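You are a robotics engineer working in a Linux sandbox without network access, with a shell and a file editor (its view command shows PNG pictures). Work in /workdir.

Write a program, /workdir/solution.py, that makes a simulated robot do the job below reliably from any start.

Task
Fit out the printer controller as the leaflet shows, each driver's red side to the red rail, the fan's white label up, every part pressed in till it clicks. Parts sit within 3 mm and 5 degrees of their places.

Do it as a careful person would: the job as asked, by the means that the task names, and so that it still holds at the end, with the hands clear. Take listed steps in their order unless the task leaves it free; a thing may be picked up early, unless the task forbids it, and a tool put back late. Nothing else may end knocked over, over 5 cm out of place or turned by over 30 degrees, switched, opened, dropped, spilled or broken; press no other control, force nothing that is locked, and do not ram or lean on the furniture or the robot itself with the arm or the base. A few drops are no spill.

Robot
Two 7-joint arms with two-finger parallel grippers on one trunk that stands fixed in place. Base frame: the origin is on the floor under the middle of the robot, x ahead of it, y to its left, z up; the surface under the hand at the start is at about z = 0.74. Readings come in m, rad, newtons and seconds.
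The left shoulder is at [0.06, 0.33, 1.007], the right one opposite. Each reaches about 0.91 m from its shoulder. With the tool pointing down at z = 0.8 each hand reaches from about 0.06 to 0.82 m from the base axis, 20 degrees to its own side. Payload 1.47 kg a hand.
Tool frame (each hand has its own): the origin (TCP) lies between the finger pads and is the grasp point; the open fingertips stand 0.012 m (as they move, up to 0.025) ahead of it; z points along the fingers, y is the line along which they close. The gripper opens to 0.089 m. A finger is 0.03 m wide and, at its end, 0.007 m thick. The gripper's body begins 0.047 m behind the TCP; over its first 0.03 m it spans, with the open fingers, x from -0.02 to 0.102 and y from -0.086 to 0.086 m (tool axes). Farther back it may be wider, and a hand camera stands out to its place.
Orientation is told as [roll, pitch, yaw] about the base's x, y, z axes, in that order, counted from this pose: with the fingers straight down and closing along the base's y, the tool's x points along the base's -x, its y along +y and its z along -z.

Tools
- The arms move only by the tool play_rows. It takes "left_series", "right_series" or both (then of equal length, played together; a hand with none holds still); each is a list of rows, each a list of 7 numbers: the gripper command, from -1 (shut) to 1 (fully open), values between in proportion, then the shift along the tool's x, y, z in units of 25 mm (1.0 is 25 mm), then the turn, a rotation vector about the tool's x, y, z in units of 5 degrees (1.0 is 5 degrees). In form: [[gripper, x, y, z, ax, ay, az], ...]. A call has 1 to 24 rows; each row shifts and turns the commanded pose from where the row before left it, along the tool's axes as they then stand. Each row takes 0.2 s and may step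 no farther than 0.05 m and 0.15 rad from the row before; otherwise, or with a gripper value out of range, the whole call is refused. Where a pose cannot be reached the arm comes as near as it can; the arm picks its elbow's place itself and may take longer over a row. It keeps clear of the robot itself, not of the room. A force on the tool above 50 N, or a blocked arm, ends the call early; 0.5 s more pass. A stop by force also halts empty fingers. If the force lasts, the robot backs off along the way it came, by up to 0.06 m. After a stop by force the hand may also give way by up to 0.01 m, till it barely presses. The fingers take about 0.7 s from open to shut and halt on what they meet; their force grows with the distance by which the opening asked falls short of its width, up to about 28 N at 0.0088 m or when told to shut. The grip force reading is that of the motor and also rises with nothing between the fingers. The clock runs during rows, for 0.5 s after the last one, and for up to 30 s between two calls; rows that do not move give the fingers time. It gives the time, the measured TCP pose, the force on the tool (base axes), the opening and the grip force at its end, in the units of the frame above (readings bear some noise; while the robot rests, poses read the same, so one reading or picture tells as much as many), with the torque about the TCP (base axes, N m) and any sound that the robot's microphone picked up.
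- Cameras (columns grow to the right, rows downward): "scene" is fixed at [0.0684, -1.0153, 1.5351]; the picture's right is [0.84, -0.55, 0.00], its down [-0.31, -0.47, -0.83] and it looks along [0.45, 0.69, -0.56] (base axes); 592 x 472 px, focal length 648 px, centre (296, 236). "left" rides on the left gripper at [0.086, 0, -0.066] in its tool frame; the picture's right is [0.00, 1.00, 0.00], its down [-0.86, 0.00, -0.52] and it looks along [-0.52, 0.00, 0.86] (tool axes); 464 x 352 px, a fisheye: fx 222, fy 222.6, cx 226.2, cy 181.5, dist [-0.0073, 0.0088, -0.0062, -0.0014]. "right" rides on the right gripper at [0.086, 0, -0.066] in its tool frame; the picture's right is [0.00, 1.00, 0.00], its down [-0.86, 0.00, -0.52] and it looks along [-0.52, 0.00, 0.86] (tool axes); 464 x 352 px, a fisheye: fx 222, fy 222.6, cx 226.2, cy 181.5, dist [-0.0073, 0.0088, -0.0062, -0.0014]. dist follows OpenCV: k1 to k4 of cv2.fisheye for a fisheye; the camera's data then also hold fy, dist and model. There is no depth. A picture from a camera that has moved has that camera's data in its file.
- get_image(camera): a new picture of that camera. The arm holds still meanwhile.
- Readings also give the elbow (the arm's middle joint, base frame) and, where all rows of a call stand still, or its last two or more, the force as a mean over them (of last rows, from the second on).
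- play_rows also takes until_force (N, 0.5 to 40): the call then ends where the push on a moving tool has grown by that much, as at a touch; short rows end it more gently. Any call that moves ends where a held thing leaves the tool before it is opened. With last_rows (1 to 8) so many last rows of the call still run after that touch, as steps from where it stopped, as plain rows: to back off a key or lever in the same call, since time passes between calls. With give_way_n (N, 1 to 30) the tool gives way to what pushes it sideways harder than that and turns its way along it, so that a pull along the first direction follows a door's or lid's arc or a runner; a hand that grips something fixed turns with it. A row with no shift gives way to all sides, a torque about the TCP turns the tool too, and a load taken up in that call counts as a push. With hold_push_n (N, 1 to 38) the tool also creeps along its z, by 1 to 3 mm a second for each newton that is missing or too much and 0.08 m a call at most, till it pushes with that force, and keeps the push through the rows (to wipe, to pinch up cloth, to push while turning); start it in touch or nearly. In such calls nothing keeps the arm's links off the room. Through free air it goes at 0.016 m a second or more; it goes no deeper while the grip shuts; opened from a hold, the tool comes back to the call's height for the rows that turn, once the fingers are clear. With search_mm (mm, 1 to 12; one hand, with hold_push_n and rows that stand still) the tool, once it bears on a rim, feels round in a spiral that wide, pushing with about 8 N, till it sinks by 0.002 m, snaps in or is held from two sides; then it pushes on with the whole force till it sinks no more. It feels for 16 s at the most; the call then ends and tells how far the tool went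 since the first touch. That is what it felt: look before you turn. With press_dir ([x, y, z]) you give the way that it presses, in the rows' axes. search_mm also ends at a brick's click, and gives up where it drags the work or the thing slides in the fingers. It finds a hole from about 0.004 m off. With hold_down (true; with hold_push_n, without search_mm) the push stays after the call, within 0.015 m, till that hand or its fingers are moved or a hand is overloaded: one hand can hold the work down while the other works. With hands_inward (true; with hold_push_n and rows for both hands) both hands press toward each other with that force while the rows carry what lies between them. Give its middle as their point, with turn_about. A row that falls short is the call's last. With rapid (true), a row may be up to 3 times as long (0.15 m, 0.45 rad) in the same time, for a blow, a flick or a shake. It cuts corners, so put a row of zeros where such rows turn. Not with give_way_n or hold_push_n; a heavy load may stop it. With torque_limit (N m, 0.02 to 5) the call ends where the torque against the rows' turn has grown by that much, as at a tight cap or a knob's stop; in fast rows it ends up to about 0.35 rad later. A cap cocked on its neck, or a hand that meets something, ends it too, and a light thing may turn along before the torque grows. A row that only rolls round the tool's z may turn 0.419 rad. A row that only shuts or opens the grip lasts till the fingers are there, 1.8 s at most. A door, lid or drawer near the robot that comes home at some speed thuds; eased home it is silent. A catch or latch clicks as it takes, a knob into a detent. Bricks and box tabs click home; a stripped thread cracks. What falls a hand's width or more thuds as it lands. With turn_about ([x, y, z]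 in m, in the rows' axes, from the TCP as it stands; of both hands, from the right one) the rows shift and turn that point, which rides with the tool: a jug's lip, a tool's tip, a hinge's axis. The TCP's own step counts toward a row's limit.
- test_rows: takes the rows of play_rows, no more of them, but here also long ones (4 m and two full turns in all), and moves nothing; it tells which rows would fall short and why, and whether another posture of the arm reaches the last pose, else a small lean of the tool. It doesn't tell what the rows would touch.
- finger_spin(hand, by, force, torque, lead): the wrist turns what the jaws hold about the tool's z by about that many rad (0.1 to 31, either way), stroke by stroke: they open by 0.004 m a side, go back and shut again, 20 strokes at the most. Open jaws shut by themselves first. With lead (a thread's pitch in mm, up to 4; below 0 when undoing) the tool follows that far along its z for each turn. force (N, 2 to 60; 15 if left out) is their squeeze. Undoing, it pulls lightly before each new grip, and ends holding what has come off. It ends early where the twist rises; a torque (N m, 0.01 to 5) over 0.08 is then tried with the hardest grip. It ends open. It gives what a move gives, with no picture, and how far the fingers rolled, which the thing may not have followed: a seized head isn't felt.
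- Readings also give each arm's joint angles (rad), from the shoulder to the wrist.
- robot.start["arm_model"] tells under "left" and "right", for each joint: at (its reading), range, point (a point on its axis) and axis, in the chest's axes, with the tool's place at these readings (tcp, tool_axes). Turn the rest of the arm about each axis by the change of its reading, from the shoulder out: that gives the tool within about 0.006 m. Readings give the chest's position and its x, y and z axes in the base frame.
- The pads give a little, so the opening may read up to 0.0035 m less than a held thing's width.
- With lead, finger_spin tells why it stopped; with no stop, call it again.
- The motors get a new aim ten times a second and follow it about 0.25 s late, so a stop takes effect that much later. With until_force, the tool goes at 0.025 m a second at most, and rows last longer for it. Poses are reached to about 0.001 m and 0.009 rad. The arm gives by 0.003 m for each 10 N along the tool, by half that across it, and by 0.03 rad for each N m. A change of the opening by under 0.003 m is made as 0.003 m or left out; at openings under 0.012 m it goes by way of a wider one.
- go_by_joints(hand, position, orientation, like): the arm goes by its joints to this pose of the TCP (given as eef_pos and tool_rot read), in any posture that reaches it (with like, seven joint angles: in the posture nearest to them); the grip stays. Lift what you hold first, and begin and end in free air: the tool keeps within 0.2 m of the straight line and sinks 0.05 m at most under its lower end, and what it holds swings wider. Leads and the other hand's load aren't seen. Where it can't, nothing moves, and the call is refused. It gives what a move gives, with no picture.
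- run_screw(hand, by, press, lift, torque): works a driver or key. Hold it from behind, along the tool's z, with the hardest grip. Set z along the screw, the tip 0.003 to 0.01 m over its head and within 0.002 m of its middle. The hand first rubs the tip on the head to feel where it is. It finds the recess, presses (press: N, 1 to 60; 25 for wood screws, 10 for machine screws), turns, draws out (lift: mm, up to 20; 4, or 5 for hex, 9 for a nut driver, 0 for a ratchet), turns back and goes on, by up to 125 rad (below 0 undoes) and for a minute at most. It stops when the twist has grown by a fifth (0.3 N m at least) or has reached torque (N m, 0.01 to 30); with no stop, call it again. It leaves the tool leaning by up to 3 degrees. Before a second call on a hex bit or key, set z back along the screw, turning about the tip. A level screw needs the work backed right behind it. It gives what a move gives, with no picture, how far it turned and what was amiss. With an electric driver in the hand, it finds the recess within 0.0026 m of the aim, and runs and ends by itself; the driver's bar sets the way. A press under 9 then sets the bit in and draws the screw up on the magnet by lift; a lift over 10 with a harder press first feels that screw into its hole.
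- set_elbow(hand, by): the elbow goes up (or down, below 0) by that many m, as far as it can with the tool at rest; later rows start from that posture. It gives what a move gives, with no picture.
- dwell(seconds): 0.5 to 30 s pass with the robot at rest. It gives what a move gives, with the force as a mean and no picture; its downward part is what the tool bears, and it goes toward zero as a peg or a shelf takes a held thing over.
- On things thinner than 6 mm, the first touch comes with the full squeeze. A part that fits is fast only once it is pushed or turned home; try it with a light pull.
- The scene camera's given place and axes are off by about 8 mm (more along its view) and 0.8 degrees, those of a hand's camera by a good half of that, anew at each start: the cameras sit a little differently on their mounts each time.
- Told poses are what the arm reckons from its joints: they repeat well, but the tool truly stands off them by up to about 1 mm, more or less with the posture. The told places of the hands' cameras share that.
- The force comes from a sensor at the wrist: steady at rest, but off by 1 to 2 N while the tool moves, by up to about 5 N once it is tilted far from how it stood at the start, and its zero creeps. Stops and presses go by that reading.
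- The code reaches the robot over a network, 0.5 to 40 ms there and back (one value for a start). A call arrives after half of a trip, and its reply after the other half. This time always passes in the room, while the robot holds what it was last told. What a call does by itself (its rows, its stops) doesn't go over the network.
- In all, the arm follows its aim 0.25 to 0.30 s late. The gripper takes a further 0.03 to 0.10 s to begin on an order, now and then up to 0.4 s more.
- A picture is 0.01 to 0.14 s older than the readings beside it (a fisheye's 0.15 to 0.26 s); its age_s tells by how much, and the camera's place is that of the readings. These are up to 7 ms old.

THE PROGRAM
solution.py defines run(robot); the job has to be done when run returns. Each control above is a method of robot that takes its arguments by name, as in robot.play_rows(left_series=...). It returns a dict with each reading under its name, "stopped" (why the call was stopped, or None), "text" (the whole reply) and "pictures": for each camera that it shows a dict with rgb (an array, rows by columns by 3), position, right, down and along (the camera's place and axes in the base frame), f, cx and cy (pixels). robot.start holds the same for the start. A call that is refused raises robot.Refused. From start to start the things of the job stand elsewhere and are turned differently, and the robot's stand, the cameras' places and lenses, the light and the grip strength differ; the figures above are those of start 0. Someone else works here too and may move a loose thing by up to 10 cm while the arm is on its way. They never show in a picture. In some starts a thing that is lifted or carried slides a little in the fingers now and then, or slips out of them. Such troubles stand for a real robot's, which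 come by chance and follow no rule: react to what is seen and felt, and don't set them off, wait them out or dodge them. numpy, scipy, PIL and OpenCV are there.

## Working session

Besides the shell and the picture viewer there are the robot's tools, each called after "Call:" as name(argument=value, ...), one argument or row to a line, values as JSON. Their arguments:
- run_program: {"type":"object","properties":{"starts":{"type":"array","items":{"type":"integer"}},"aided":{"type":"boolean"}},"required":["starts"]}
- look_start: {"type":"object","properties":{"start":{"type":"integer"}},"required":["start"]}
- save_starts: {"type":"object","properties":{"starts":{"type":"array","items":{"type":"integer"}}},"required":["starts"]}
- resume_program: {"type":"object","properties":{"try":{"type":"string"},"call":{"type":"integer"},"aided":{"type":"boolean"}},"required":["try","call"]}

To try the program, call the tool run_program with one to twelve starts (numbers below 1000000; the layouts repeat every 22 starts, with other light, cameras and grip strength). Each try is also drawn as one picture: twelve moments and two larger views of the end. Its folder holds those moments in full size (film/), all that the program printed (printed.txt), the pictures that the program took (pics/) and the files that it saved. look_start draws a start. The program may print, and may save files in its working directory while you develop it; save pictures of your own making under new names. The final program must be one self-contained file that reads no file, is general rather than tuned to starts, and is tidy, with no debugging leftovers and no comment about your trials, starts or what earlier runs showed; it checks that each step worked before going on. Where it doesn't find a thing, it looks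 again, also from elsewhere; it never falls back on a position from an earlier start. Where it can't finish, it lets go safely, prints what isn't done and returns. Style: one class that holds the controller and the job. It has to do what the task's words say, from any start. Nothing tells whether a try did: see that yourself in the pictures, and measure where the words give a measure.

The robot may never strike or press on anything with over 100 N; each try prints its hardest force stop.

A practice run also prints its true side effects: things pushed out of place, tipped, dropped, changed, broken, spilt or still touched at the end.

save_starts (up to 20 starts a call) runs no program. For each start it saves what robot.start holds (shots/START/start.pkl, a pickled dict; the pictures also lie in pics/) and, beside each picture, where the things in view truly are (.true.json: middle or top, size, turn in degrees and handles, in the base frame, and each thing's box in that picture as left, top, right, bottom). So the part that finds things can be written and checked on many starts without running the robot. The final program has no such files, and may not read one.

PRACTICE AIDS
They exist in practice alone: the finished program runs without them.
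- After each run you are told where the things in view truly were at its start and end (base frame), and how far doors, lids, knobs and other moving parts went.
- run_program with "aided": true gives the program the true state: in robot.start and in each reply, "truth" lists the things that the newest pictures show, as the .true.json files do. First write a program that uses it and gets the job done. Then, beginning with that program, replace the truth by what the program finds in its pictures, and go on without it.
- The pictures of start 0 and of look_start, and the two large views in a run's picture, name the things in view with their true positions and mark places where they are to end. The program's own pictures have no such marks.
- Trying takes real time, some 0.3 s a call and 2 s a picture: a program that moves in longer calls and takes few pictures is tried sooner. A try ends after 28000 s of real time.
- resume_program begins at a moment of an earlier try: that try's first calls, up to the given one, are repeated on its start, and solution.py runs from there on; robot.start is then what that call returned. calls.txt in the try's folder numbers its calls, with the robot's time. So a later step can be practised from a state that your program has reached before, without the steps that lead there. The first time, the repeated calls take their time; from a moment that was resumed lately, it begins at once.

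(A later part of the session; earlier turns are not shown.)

View /workdir/tmp/g0.png

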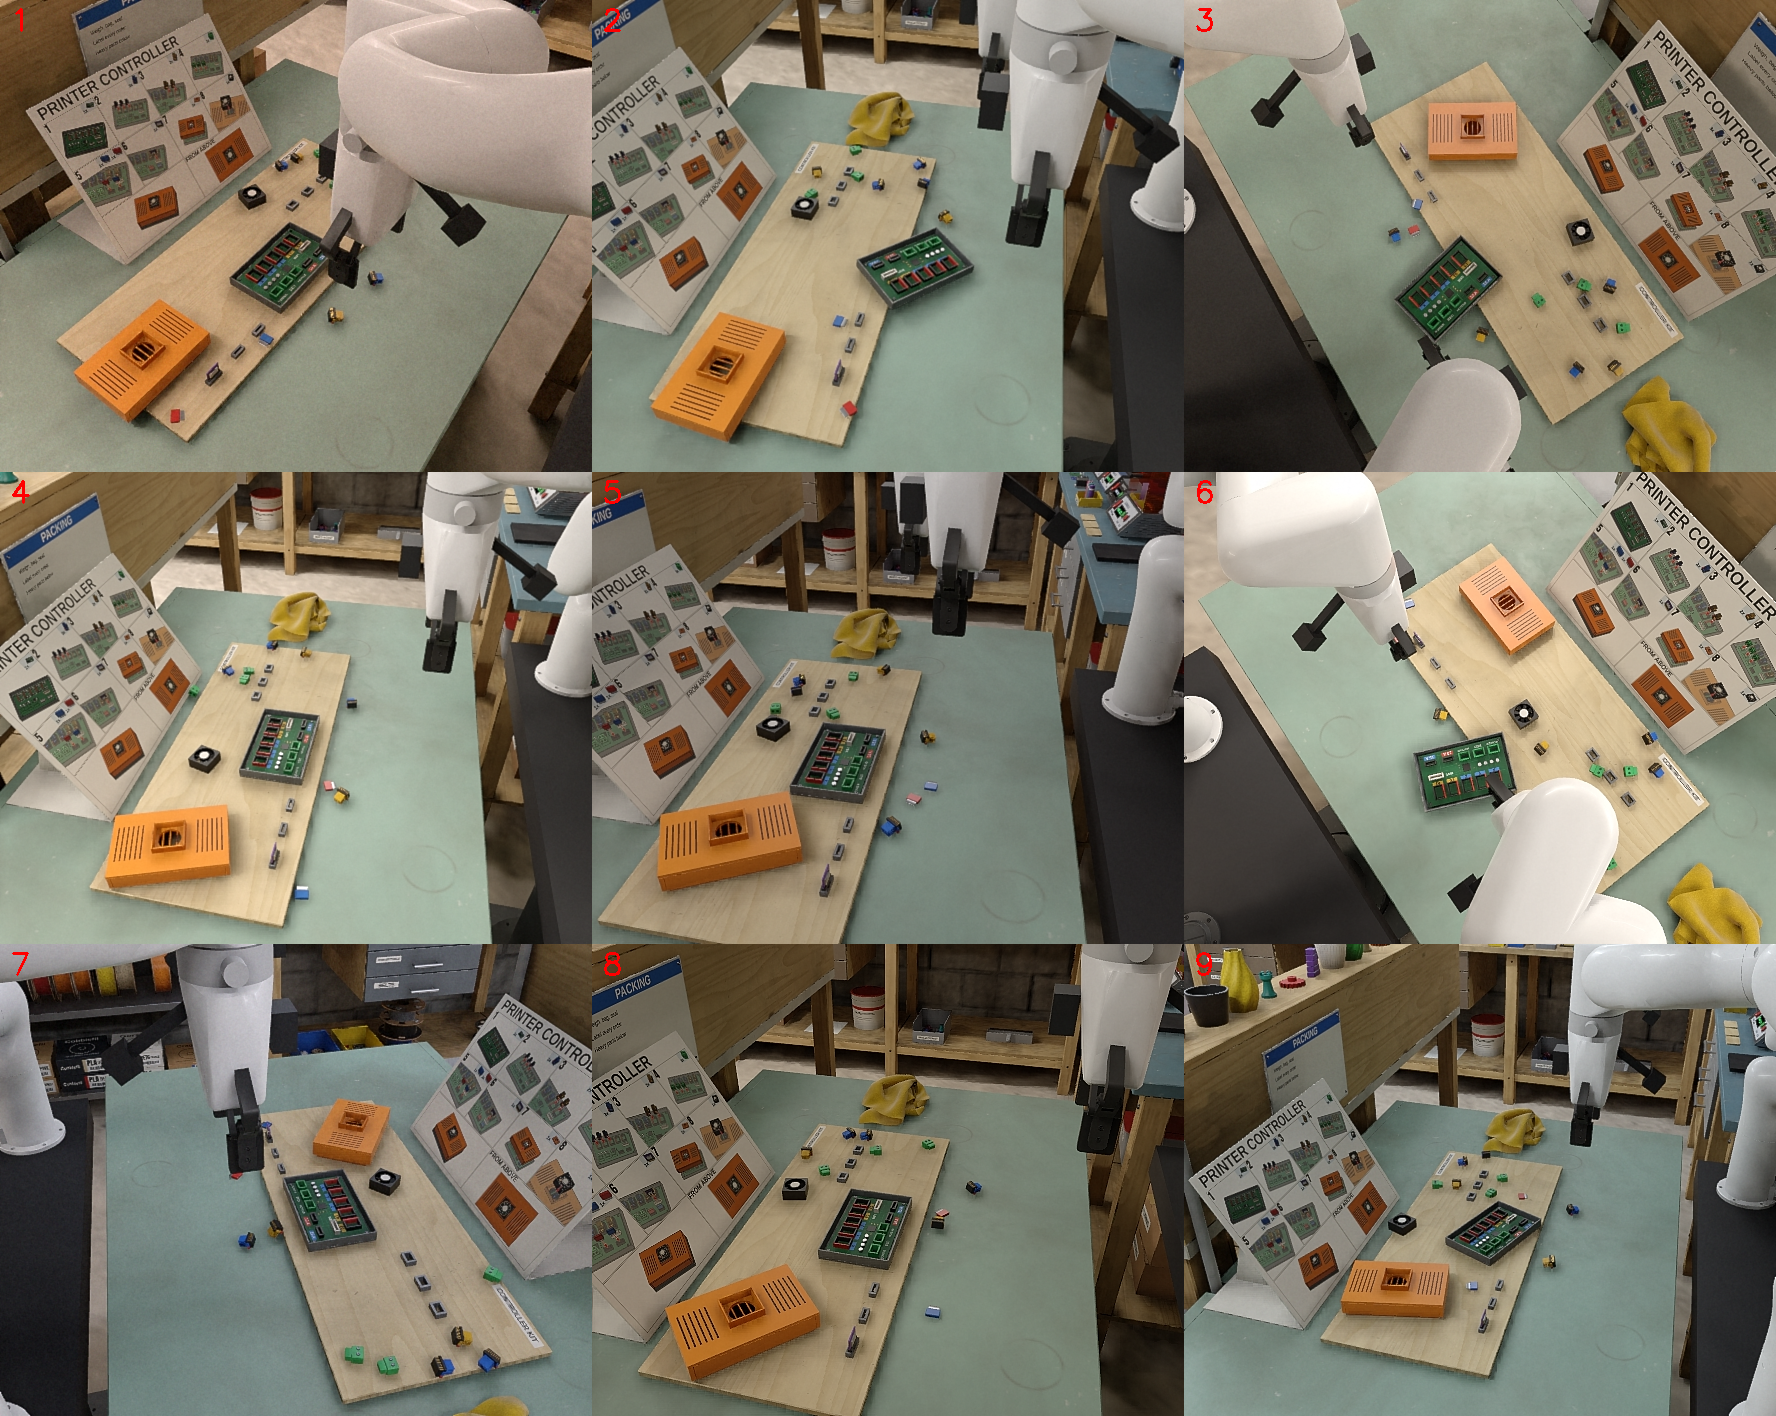

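View /workdir/tmp/g1.png

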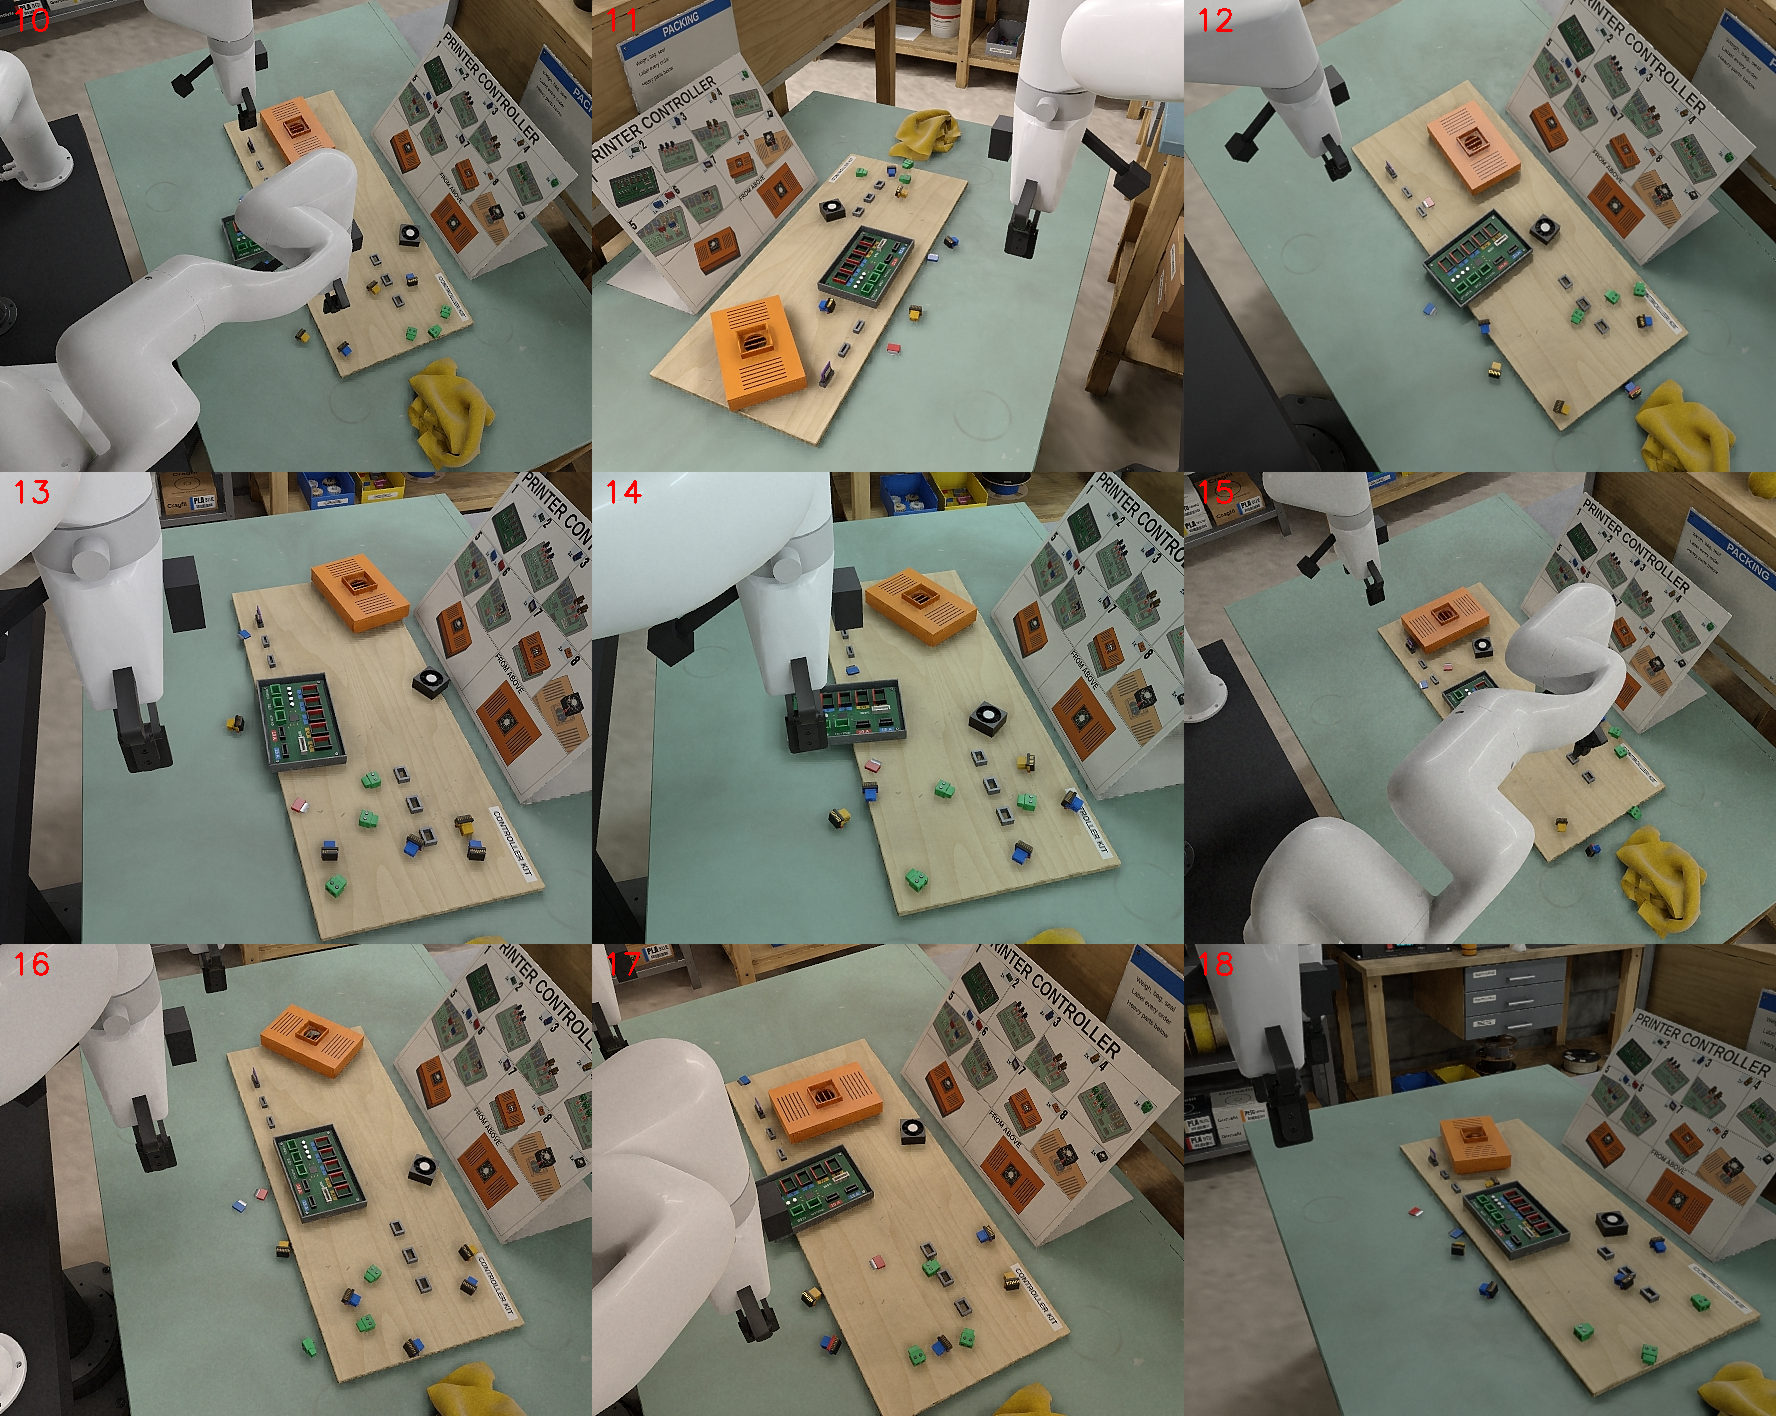

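Call:
look_start(
  start=19,
)

```text
clock: 0.0
left_eef_pos: [0.4571, 0.0717, 1.0129]
left_tool_rot: [0.0, 0.0, -0.002]
left_force: [-0.1, 0.0, -0.1]
left_wrist_torque: [0.0, -0.01, 0.0]
left_width: 0.0888
left_grasp_force: 0.0
left_joint angles: [0.48, -0.012, 0.096, 1.922, 0.0, 1.232, -2.567]
left_elbow: [0.1011, 0.303, 1.301]
right_eef_pos: [0.3851, -0.2578, 1.0591]
right_tool_rot: [0.0, -0.001, -0.002]
right_force: [0.0, 0.0, -0.1]
right_wrist_torque: [0.0, 0.0, 0.0]
right_width: 0.0888
right_grasp_force: 0.1
right_joint angles: [1.276, -0.759, -0.731, 2.217, -0.48, 1.541, -2.428]
right_elbow: [0.0428, -0.506, 1.246]
chest position: [0.0001, -0.0001, 1.0072]
chest axes: [[1.0, -0.0002, 0.0], [0.0002, 1.0, 0.0], [0.0, 0.0, 1.0]]
pictures: runs/003_start19/pics/000_scene.png, runs/003_start19/pics/000_right.png, runs/003_start19/pics/000_left.png
```

```bash
cd /workdir; python3 - <<'E'
import pickle,numpy as np
for s in list(range(26))+[44,45]:
    d=pickle.load(open(f'shots/{s}/start.pkl','rb'))
    p=d['pictures']
    print(s,d['left_eef_pos'],d['left_tool_rot'],d['right_eef_pos'],d['right_tool_rot'],d['chest position'],d['arm_model']['left']['point'][0],'|',np.round(p['scene']['position'],2),p['scene']['f'],[p['left'][k] for k in('f','cx','cy')],p['left']['rgb'].shape[:2],[p['right'][k] for k in('f','cx','cy')])
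E
```

```text
0 [0.4508, 0.1071, 1.0116] [0.0, -0.003, 0.0] [0.3822, -0.2617, 1.0762] [0.0, -0.002, -0.002] [0.0001, -0.0001, 1.0071] [0.06, 0.33, 0.0] | [ 0.07 -1.02  1.54] 648.4 [222.0, 226.2, 181.5] (352, 464) [222.0, 226.2, 181.5]
1 [0.4317, 0.1684, 1.0727] [0.0, 0.0, 0.002] [0.452, -0.6661, 1.067] [0.0, 0.002, 0.0] [-0.0, -0.0001, 1.007] [0.06, 0.33, 0.0] | [0.25 0.58 1.52] 598.3 [222.0, 226.2, 181.5] (352, 464) [222.0, 226.2, 181.5]
2 [0.3557, 0.1634, 1.1016] [0.0, 0.0, 0.0] [0.4161, -0.2027, 1.0406] [-0.002, 0.002, -0.002] [-0.0001, 0.0001, 1.007] [0.06, 0.33, 0.0] | [0.39 0.62 1.46] 564.2 [222.0, 226.2, 181.5] (352, 464) [222.0, 226.2, 181.5]
3 [0.436, 0.155, 1.0341] [0.0, 0.0, 0.0] [0.3671, -0.2819, 1.1009] [0.0, 0.0, 0.0] [-0.0001, -0.0001, 1.007] [0.06, 0.33, 0.0] | [ 0.38 -0.28  1.73] 553.8 [222.0, 226.2, 181.5] (352, 464) [222.0, 226.2, 181.5]
4 [0.3702, 0.1283, 1.0804] [0.0, 0.0, 0.0] [0.3414, -0.6142, 1.0408] [0.0, 0.001, 0.0] [0.0002, -0.0001, 1.0068] [0.06, 0.33, 0.0] | [0.41 0.69 1.41] 538.9 [222.0, 226.2, 181.5] (352, 464) [222.0, 226.2, 181.5]
5 [0.381, 0.0888, 1.0838] [-0.003, 0.004, 0.002] [0.4827, -0.3153, 1.0006] [0.0, -0.002, 0.0] [-0.0001, 0.0, 1.0069] [0.06, 0.33, 0.0] | [0.34 0.64 1.31] 571.5 [222.0, 226.2, 181.5] (352, 464) [222.0, 226.2, 181.5]
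6 [0.4357, 0.1558, 1.0325] [-0.001, 0.0, 0.0] [0.4198, -0.1944, 1.0602] [0.0, -0.002, 0.0] [0.0, -0.0, 1.007] [0.06, 0.33, 0.0] | [ 0.35 -0.18  1.72] 537.9 [222.0, 226.2, 181.5] (352, 464) [222.0, 226.2, 181.5]
7 [0.4543, 0.0879, 1.0466] [0.0, 0.0, 0.0] [0.3787, -0.2655, 1.0762] [0.0, -0.002, 0.0] [0.0001, -0.0001, 1.007] [0.06, 0.33, 0.0] | [ 0.31 -0.75  1.39] 594.6 [222.0, 226.2, 181.5] (352, 464) [222.0, 226.2, 181.5]
8 [0.3683, 0.1337, 1.0797] [0.002, 0.0, 0.0] [0.3492, -0.1775, 1.0997] [0.0, 0.0, 0.0] [-0.0001, 0.0001, 1.0069] [0.06, 0.33, 0.0] | [0.43 0.69 1.36] 592.5 [222.0, 226.2, 181.5] (352, 464) [222.0, 226.2, 181.5]
9 [0.3817, 0.0869, 1.0618] [0.0, 0.0, 0.0] [0.4043, -0.2251, 1.0664] [0.0, -0.001, 0.0] [0.0, -0.0002, 1.0069] [0.06, 0.33, 0.0] | [0.28 1.   1.5 ] 648.4 [222.0, 226.2, 181.5] (352, 464) [222.0, 226.2, 181.5]
10 [0.455, 0.0803, 1.0273] [0.0, 0.0, 0.0] [0.4533, -0.2935, 1.0075] [-0.004, 0.0, 0.002] [-0.0001, -0.0, 1.0071] [0.06, 0.33, 0.0] | [ 0.24 -0.71  1.89] 648.4 [222.0, 226.2, 181.5] (352, 464) [222.0, 226.2, 181.5]
11 [0.4288, 0.1735, 1.0278] [0.0, 0.0, 0.0] [0.4472, -0.6708, 1.047] [0.0, 0.0, 0.0] [0.0002, -0.0001, 1.0071] [0.06, 0.33, 0.0] | [0.37 0.7  1.43] 566.0 [222.0, 226.2, 181.5] (352, 464) [222.0, 226.2, 181.5]
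12 [0.4344, 0.1567, 1.0706] [0.0, 0.002, 0.002] [0.343, -0.6134, 1.0869] [-0.002, 0.002, 0.0] [0.0, -0.0001, 1.007] [0.06, 0.33, 0.0] | [ 0.33 -0.37  1.84] 648.4 [222.0, 226.2, 181.5] (352, 464) [222.0, 226.2, 181.5]
13 [0.3712, 0.1255, 1.079] [0.0, 0.0, 0.002] [0.3883, -0.2518, 1.1021] [0.002, -0.004, 0.0] [-0.0, 0.0, 1.0071] [0.06, 0.33, 0.0] | [ 0.43 -0.6   1.46] 623.6 [222.0, 226.2, 181.5] (352, 464) [222.0, 226.2, 181.5]
14 [0.4504, 0.1023, 1.0015] [0.002, 0.0, -0.007] [0.4555, -0.2791, 1.0375] [-0.004, 0.0, -0.001] [-0.0001, 0.0001, 1.0071] [0.06, 0.33, 0.0] | [ 0.43 -0.68  1.43] 636.4 [222.0, 226.2, 181.5] (352, 464) [222.0, 226.2, 181.5]
15 [0.4251, 0.1827, 1.0079] [0.0, 0.0, -0.002] [0.5417, -0.2748, 1.0067] [0.0, 0.0, -0.003] [0.0001, -0.0001, 1.007] [0.06, 0.33, 0.0] | [ 0.14 -0.67  1.86] 648.4 [222.0, 226.2, 181.5] (352, 464) [222.0, 226.2, 181.5]
16 [0.5, 0.0883, 1.0149] [-0.002, -0.002, 0.0] [0.3727, -0.2742, 1.1004] [0.0, -0.002, -0.002] [-0.0001, 0.0, 1.0072] [0.06, 0.33, 0.0] | [ 0.4  -0.68  1.55] 590.5 [222.0, 226.2, 181.5] (352, 464) [222.0, 226.2, 181.5]
17 [0.4402, 0.1419, 1.0245] [0.0, 0.0, 0.0] [0.4763, -0.2502, 1.0133] [0.0, -0.002, 0.0] [-0.0001, -0.0, 1.0069] [0.06, 0.33, 0.0] | [ 0.48 -0.54  1.54] 601.8 [222.0, 226.2, 181.5] (352, 464) [222.0, 226.2, 181.5]
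18 [0.4552, 0.082, 1.0222] [0.0, -0.002, -0.002] [0.3557, -0.2956, 1.1009] [-0.002, -0.002, 0.0] [0.0, 0.0, 1.007] [0.06, 0.33, 0.0] | [ 0.3  -0.8   1.33] 576.4 [222.0, 226.2, 181.5] (352, 464) [222.0, 226.2, 181.5]
19 [0.4571, 0.0717, 1.0129] [0.0, 0.0, -0.002] [0.3851, -0.2578, 1.0591] [0.0, -0.001, -0.002] [0.0001, -0.0001, 1.0072] [0.06, 0.33, 0.0] | [ 0.24 -0.75  1.36] 612.9 [222.0, 226.2, 181.5] (352, 464) [222.0, 226.2, 181.5]
20 [0.371, 0.1259, 1.0743] [0.0, 0.0, 0.0] [0.3986, -0.2347, 1.0469] [0.0, -0.002, 0.0] [0.0002, 0.0001, 1.0071] [0.06, 0.33, 0.0] | [0.24 0.58 1.41] 566.8 [222.0, 226.2, 181.5] (352, 464) [222.0, 226.2, 181.5]
21 [0.4277, 0.1765, 1.0416] [0.0, 0.0, 0.0] [0.4011, -0.2294, 1.0683] [0.0, 0.0, 0.0] [0.0001, -0.0, 1.0069] [0.06, 0.33, 0.0] | [0.39 0.64 1.42] 552.3 [222.0, 226.2, 181.5] (352, 464) [222.0, 226.2, 181.5]
22 [0.4559, 0.0784, 1.0339] [0.0, 0.0, 0.0] [0.4173, -0.3332, 1.0713] [0.0, 0.0, 0.0] [-0.0001, 0.0, 1.007] [0.06, 0.33, 0.0] | [ 0.42 -0.72  1.5 ] 592.3 [222.0, 226.2, 181.5] (352, 464) [222.0, 226.2, 181.5]
23 [0.4102, 0.2139, 1.0955] [0.0, 0.0, 0.0] [0.4518, -0.666, 1.0115] [0.0, 0.0, -0.002] [-0.0, 0.0, 1.0071] [0.06, 0.33, 0.0] | [ 0.2  -0.61  1.7 ] 648.4 [222.0, 226.2, 181.5] (352, 464) [222.0, 226.2, 181.5]
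24 [0.447, 0.1195, 1.0121] [0.0, 0.0, 0.002] [0.4228, -0.1882, 1.0778] [0.0, 0.0, 0.0] [-0.0002, 0.0, 1.0071] [0.06, 0.33, 0.0] | [ 0.42 -0.75  1.39] 569.8 [222.0, 226.2, 181.5] (352, 464) [222.0, 226.2, 181.5]
25 [0.5001, 0.0865, 1.0488] [0.0, 0.0, 0.0] [0.4117, -0.2117, 1.0361] [0.0, 0.0, -0.002] [0.0001, 0.0, 1.007] [0.06, 0.33, 0.0] | [ 0.23 -0.76  1.32] 534.2 [222.0, 226.2, 181.5] (352, 464) [222.0, 226.2, 181.5]
44 [0.3723, 0.1214, 1.096] [-0.001, 0.0, 0.003] [0.431, -0.2717, 1.0557] [0.0, 0.0, 0.0] [-0.0002, 0.0, 1.007] [0.06, 0.33, 0.0] | [ 0.39 -0.81  1.36] 603.2 [222.0, 226.2, 181.5] (352, 464) [222.0, 226.2, 181.5]
45 [0.4503, 0.2177, 1.0848] [0.002, 0.0, -0.002] [0.452, -0.6659, 1.0404] [0.002, -0.002, 0.002] [0.0, 0.0001, 1.0072] [0.06, 0.33, 0.0] | [ 0.31 -0.76  1.66] 648.4 [222.0, 226.2, 181.5] (352, 464) [222.0, 226.2, 181.5]
```

```bash
cd /workdir; cat > base.py <<'E'
import numpy as np, cv2, pickle, time
from scipy.spatial.transform import Rotation as Rot
R0=np.diag([-1.,1.,-1.])
def rpy2R(r): return Rot.from_euler('xyz',r).as_matrix()@R0
def R2rpy(R): return Rot.from_matrix(R@R0).as_euler('xyz')
def Rz(a): return Rot.from_euler('z',a).as_matrix()
def Ry(a): return Rot.from_euler('y',a).as_matrix()
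def Rx(a): return Rot.from_euler('x',a).as_matrix()
D=np.radians
class B:
    def __init__(s,robot):
        s.r=robot; s.last=robot.start; s.grip={'left':1.,'right':1.}; s.pics=[]
    def pose(s,h): return np.array(s.last[h+'_eef_pos']),rpy2R(s.last[h+'_tool_rot'])
    def rows(s,h,p,R,step=0.045,ang=0.14,frm=None):
        p0,Ra=frm or s.pose(h); p=np.array(p,float)
        rv=Rot.from_matrix(Ra.T@R).as_rotvec()
        n=int(max(1,np.ceil(np.linalg.norm(p-p0)/step),np.ceil(np.linalg.norm(rv)/ang)))
        out=[]
        for i in range(n):
            Ri=Ra@Rot.from_rotvec(rv*i/n).as_matrix()
            out.append([s.grip[h],*(Ri.T@(p-p0)/n/0.025),*(rv/n/D(5))])
        return [[float(x) for x in r] for r in out]
    def play(s,h,rows,**k):
        for i in range(0,len(rows),24):
            s.last=s.r.play_rows(**{h+'_series':rows[i:i+24]},**k)
            if s.last['stopped']: print('STOP',s.last['stopped']); break
        return s.last
    def move(s,h,p,R,step=0.045,ang=0.14,**k):
        r=s.play(h,s.rows(h,p,R,step,ang),**k)
        q,Q=s.pose(h)
        e=(np.linalg.norm(q-p),np.linalg.norm(Rot.from_matrix(Q.T@R).as_rotvec()))
        if e[0]>0.003 or e[1]>0.02: print('  miss',h,np.round(p,3),np.round(e,4))
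        return r
    def setgrip(s,h,w,n=3):
        s.grip[h]=float(np.clip(w/0.089*2-1,-1,1)); return s.play(h,[[s.grip[h],0,0,0,0,0,0]]*n)
    def pic(s,c):
        r=s.r.get_image(camera=c); s.pics.append({k:v for k,v in r.items()}); return r
E
cat > exp1.py <<'E'
CAM=np.array([0.086,0,-0.066]); AL=np.array([-0.52,0,0.854])
def run(robot):
    b=B(robot)
    print(robot.start.get('truth'))
    print([m for m in dir(robot) if not m.startswith('_')])
    def look(h,t,dist,yaw,pitch):
        R=Rz(D(yaw))@Ry(D(pitch))@R0
        p=np.array(t)-R@AL*dist-R@CAM
        b.move(h,p,R); r=b.pic(h); return r
    t0=time.time()
    r=look('right',[0.506,-0.087,0.759],0.25,0,0); print(r['text']); print(list(r)); print(b.last['text']); print(list(b.last))
    print(time.time()-t0)
    b.move('left',[0.4,0.35,1.05],R0)
    look('right',[0.506,-0.087,0.759],0.17,0,15)
    look('right',[0.54,-0.10,0.759],0.14,70,0)
    look('right',[0.48,-0.075,0.759],0.14,70,0)
    look('right',[0.506,-0.087,0.759],0.2,70,25)
    for t in ([0.462,-0.241,0.748],[0.482,-0.32,0.748],[0.563,-0.375,0.76],[0.614,-0.224,0.76],[0.653,-0.437,0.751],[0.751,-0.383,0.758],[0.764,-0.257,0.758],[0.741,-0.061,0.762]):
        look('right',t,0.14,0,0)
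    # leaflet
    for y in (-0.2,-0.09,0.02):
        look('right',[0.90,y,0.90],0.2,0,-30)
    b.move('right',[0.45,-0.3,1.0],R0)
    for t in ([0.578,0.012,0.755],[0.525,0.09,0.755],[0.554,0.145,0.767]):
        look('left',t,0.14,0,0)
    look('left',[0.721,0.162,0.79],0.16,0,10)
    print(time.time()-t0)
    pickle.dump(b.pics,open('pics.pkl','wb'))
E
cat base.py exp1.py > solution.py
```

```text
(no output)
```

Call:
run_program(
  starts=[0],
  aided=true,
)

```text
start 0: the program ran to its end; ended at 43 s after 42 calls; force stops 0; side effects: none; picture: runs/004_start0/film.png
truly, at the start (base frame, m): controller case middle [0.506, -0.087, 0.759], turned -21.0 degrees; driver module middle [0.741, -0.33, 0.76], turned 149.0 degrees; driver module middle [0.482, -0.32, 0.748], turned -62.0 degrees; driver module middle [0.614, -0.224, 0.76], turned 163.0 degrees; driver module middle [0.462, -0.241, 0.748], turned 35.0 degrees; driver module middle [0.563, -0.375, 0.76], turned -169.0 degrees; terminal plug middle [0.653, -0.437, 0.751], turned -6.0 degrees; terminal plug middle [0.751, -0.383, 0.758], turned 13.0 degrees; terminal plug middle [0.764, -0.257, 0.758], turned -57.0 degrees; flat fuse middle [0.578, 0.012, 0.755], turned 10.0 degrees; flat fuse middle [0.525, 0.09, 0.755], turned -132.0 degrees; wifi module middle [0.554, 0.145, 0.767], turned -90.0 degrees; controller lid middle [0.721, 0.162, 0.774], turned 120.0 degrees; lid fan middle [0.741, -0.061, 0.762], turned -22.0 degrees; controller kit board middle [0.659, -0.09, 0.75], turned -90.0 degrees
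truly, at the end (base frame, m): controller case middle [0.506, -0.087, 0.759], turned -21.0 degrees; driver module middle [0.741, -0.33, 0.76], turned 149.0 degrees; driver module middle [0.482, -0.32, 0.748], turned -62.0 degrees; driver module middle [0.614, -0.224, 0.76], turned 163.0 degrees; driver module middle [0.462, -0.241, 0.748], turned 35.0 degrees; driver module middle [0.563, -0.375, 0.76], turned -169.0 degrees; terminal plug middle [0.653, -0.437, 0.751], turned -6.0 degrees; terminal plug middle [0.751, -0.383, 0.758], turned 13.0 degrees; terminal plug middle [0.764, -0.257, 0.758], turned -57.0 degrees; flat fuse middle [0.578, 0.012, 0.755], turned 10.0 degrees; flat fuse middle [0.525, 0.09, 0.755], turned -132.0 degrees; wifi module middle [0.554, 0.145, 0.767], turned -90.0 degrees; controller lid middle [0.721, 0.162, 0.774], turned 120.0 degrees; lid fan middle [0.741, -0.061, 0.762], turned -22.0 degrees; controller kit board middle [0.659, -0.09, 0.75], turned -90.0 degrees; leaflet middle [0.924, -0.09, 0.873], turned -90.0 degrees
, 'centre': [0.578, 0.012, 0.755], 'size': [0.019, 0.005, 0.02], 'yaw': 10.0, 'tilt': 90, 'foot_top_z': [0.752, 0.757]}, {'name': 'flat fuse', 'centre': [0.525, 0.09, 0.755], 'size': [0.019, 0.005, 0.02], 'yaw': -132.0, 'tilt': 90, 'foot_top_z': [0.752, 0.757]}, {'name': 'wifi module', 'centre': [0.554, 0.145, 0.767], 'size': [0.025, 0.005, 0.028], 'yaw': -90.0, 'tilt': 0, 'foot_top_z': [0.754, 0.781]}, {'name': 'controller lid', 'centre': [0.721, 0.162, 0.774], 'size': [0.168, 0.108, 0.044], 'yaw': 120.0, 'tilt': 0, 'foot_top_z': [0.752, 0.796]}, {'name': 'lid fan', 'centre': [0.741, -0.061, 0.762], 'size': [0.04, 0.04, 0.02], 'yaw': -22.0, 'tilt': 0, 'foot_top_z': [0.752, 0.772]}, {'name': 'controller kit board',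 'centre': [0.659, -0.09, 0.75], 'size': [0.66, 0.28, 0.021], 'yaw': -90.0, 'tilt': 0, 'foot_top_z': [0.74, 0.761]}]
['Refused', 'start']
taken
['stopped', 'text', 'taken', 'truth', 'pictures']
clock: 2.5
left_eef_pos: [0.4508, 0.1073, 1.0116]
left_tool_rot: [0.0, -0.003, 0.0]
left_force: [-0.2, 0.0, 0.0]
left_wrist_torque: [0.01, -0.03, 0.01]
left_width: 0.0889
left_grasp_force: 0.1
left_joint angles: [0.48, -0.094, 0.037, 2.018, 0.003, 1.215, -2.625]
left_elbow: [0.081, 0.3169, 1.3041]
right_eef_pos: [0.4618, -0.0871, 0.9064]
right_tool_rot: [0.0, 0.004, -0.002]
right_force: [-0.1, 0.1, -0.3]
right_wrist_torque: [-0.01, -0.02, 0.0]
right_width: 0.0889
right_grasp_force: 0.0
right_joint angles: [1.717, 0.194, -1.216, 2.135, 0.227, 0.953, -2.765]
right_elbow: [0.0979, -0.249, 1.2908]
right joints allow a turn about the tool's z of: [6.283, -0.349]
chest position: [0.0001, -0.0001, 1.0071]
chest axes: [[1.0, 0.0, 0.0], [0.0, 1.0, 0.0], [0.0, 0.0, 1.0]]
['stopped', 'text', 'clock', 'left_eef_pos', 'left_tool_rot', 'left_force', 'left_wrist_torque', 'left_width', 'left_grasp_force', 'left_joint angles', 'left_elbow', 'right_eef_pos', 'right_tool_rot', 'right_force', 'right_wrist_torque', 'right_width', 'right_grasp_force', 'right_joint angles', 'right_elbow', "right joints allow a turn about the tool's z of", 'chest position', 'chest axes', 'truth', 'pictures']
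1.9169974327087402
  miss right [ 0.545 -0.088  0.813] [0.0028 0.0879]
  miss right [ 0.516 -0.061  0.862] [0.0092 0.0714]
  miss right [ 0.764 -0.383  0.812] [0.0035 0.0087]
  miss right [ 0.777 -0.257  0.812] [0.0052 0.0073]
  miss right [ 0.754 -0.061  0.816] [0.1084 0.0097]
  miss right [0.832 0.02  0.982] [0.0917 0.002 ]
  miss left [0.736 0.162 0.859] [0.0205 0.0202]
37.050297260284424
```

```bash
cd /workdir; ls; ls runs/004_start0 runs/004_start0/pics | head -120; cat runs/004_start0/calls.txt | cut -c1-200 | head -50
```

```text
base.py
exp1.py
pics
runs
shots
solution.py
start0
tmp
up.py
runs/004_start0:
calls.txt
film
film.png
pics
pics.pkl
printed.txt
solution.py

runs/004_start0/pics:
000_left.json
000_left.png
000_right.json
000_right.png
000_scene.json
000_scene.png
002_right.json
002_right.png
006_right.json
006_right.png
008_right.json
008_right.png
011_right.json
011_right.png
013_right.json
013_right.png
015_right.json
015_right.png
018_right.json
018_right.png
020_right.json
020_right.png
022_right.json
022_right.png
025_right.json
025_right.png
027_right.json
027_right.png
029_right.json
029_right.png
031_right.json
031_right.png
034_right.json
034_right.png
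036_right.json
036_right.png
038_right.json
038_right.png
042_left.json
042_left.png
045_left.json
045_left.png
047_left.json
047_left.png
049_left.json
049_left.png
1 2.5 s play_rows
2 2.5 s get_image
3 5.0 s play_rows
4 6.1 s play_rows
5 6.1 s get_image
6 9.3 s play_rows
7 9.3 s get_image
8 10.2 s play_rows
9 10.2 s get_image
10 11.7 s play_rows
11 11.7 s get_image
12 14.2 s play_rows
13 14.2 s get_image
14 15.9 s play_rows
15 15.9 s get_image
16 17.8 s play_rows
17 17.8 s get_image
18 19.4 s play_rows
19 19.4 s get_image
20 21.8 s play_rows
21 21.8 s get_image
22 22.9 s play_rows
23 22.9 s get_image
24 24.2 s play_rows
25 24.2 s get_image
26 26.2 s play_rows
27 26.2 s get_image
28 28.6 s play_rows
29 28.6 s get_image
30 30.5 s play_rows
31 30.5 s get_image
32 32.2 s play_rows
33 32.2 s get_image
34 35.2 s play_rows
35 38.7 s play_rows
36 38.7 s get_image
37 40.6 s play_rows
38 40.6 s get_image
39 41.5 s play_rows
40 41.5 s get_image
41 43.1 s play_rows
42 43.1 s get_image
```

View /workdir/runs/004_start0/film.png

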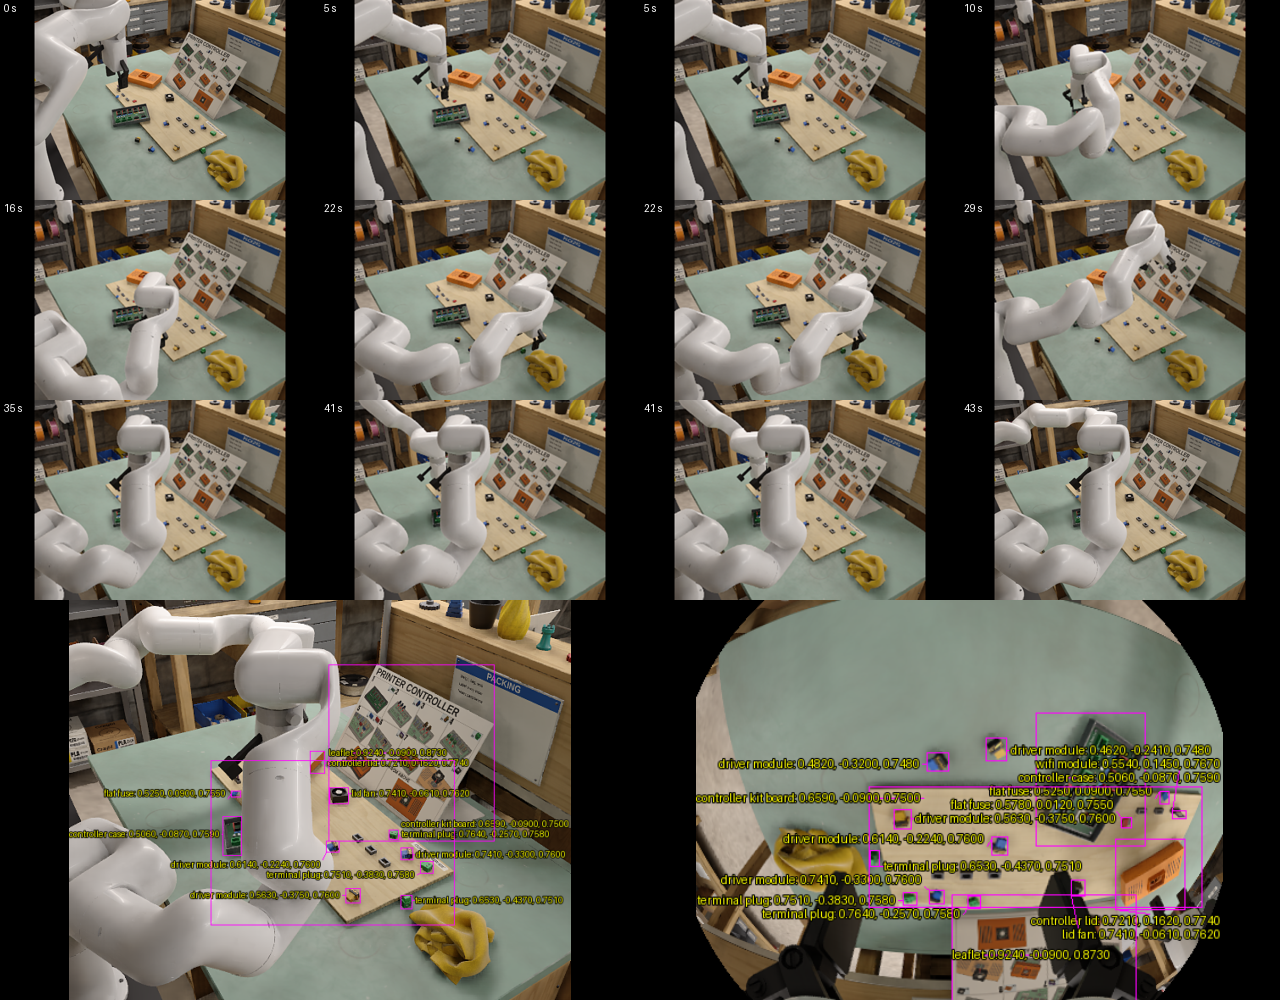

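```bash
cd /workdir; cat > mont.py <<'E'
import sys,cv2,numpy as np
# mont.py out scale cols x0 y0 x1 y1 files...
out=sys.argv[1]; s=float(sys.argv[2]); cols=int(sys.argv[3]); x0,y0,x1,y1=map(int,sys.argv[4:8])
ims=[]
for f in sys.argv[8:]:
    im=cv2.imread(f)[y0:y1,x0:x1]
    im=cv2.resize(im,None,fx=s,fy=s,interpolation=cv2.INTER_CUBIC)
    cv2.putText(im,f.split('/')[-1][:-4],(4,16),0,0.55,(0,0,255),2); ims.append(im)
while len(ims)%cols: ims.append(ims[0]*0)
cv2.imwrite(out,np.vstack([np.hstack(ims[i:i+cols]) for i in range(0,len(ims),cols)]))
E
P=runs/004_start0/pics; python3 mont.py tmp/a.png 2.5 2 60 40 400 320 $P/006_right.png $P/008_right.png $P/011_right.png $P/013_right.png
python3 mont.py tmp/b.png 4 4 176 131 276 231 $P/015_right.png $P/018_right.png $P/020_right.png $P/022_right.png $P/025_right.png $P/027_right.png $P/029_right.png $P/031_right.png $P/042_left.png $P/045_left.png $P/047_left.png $P/049_left.png
python3 - <<'E'
import cv2,numpy as np
ims=[cv2.resize(cv2.imread(f'/workdir/runs/004_start0/pics/{n}_right.png')[::-1,::-1],None,fx=2,fy=2,interpolation=cv2.INTER_CUBIC) for n in('034','036')]
cv2.imwrite('/workdir/tmp/c.png',np.hstack(ims[::-1]))
E
```

```text
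(no output)
```

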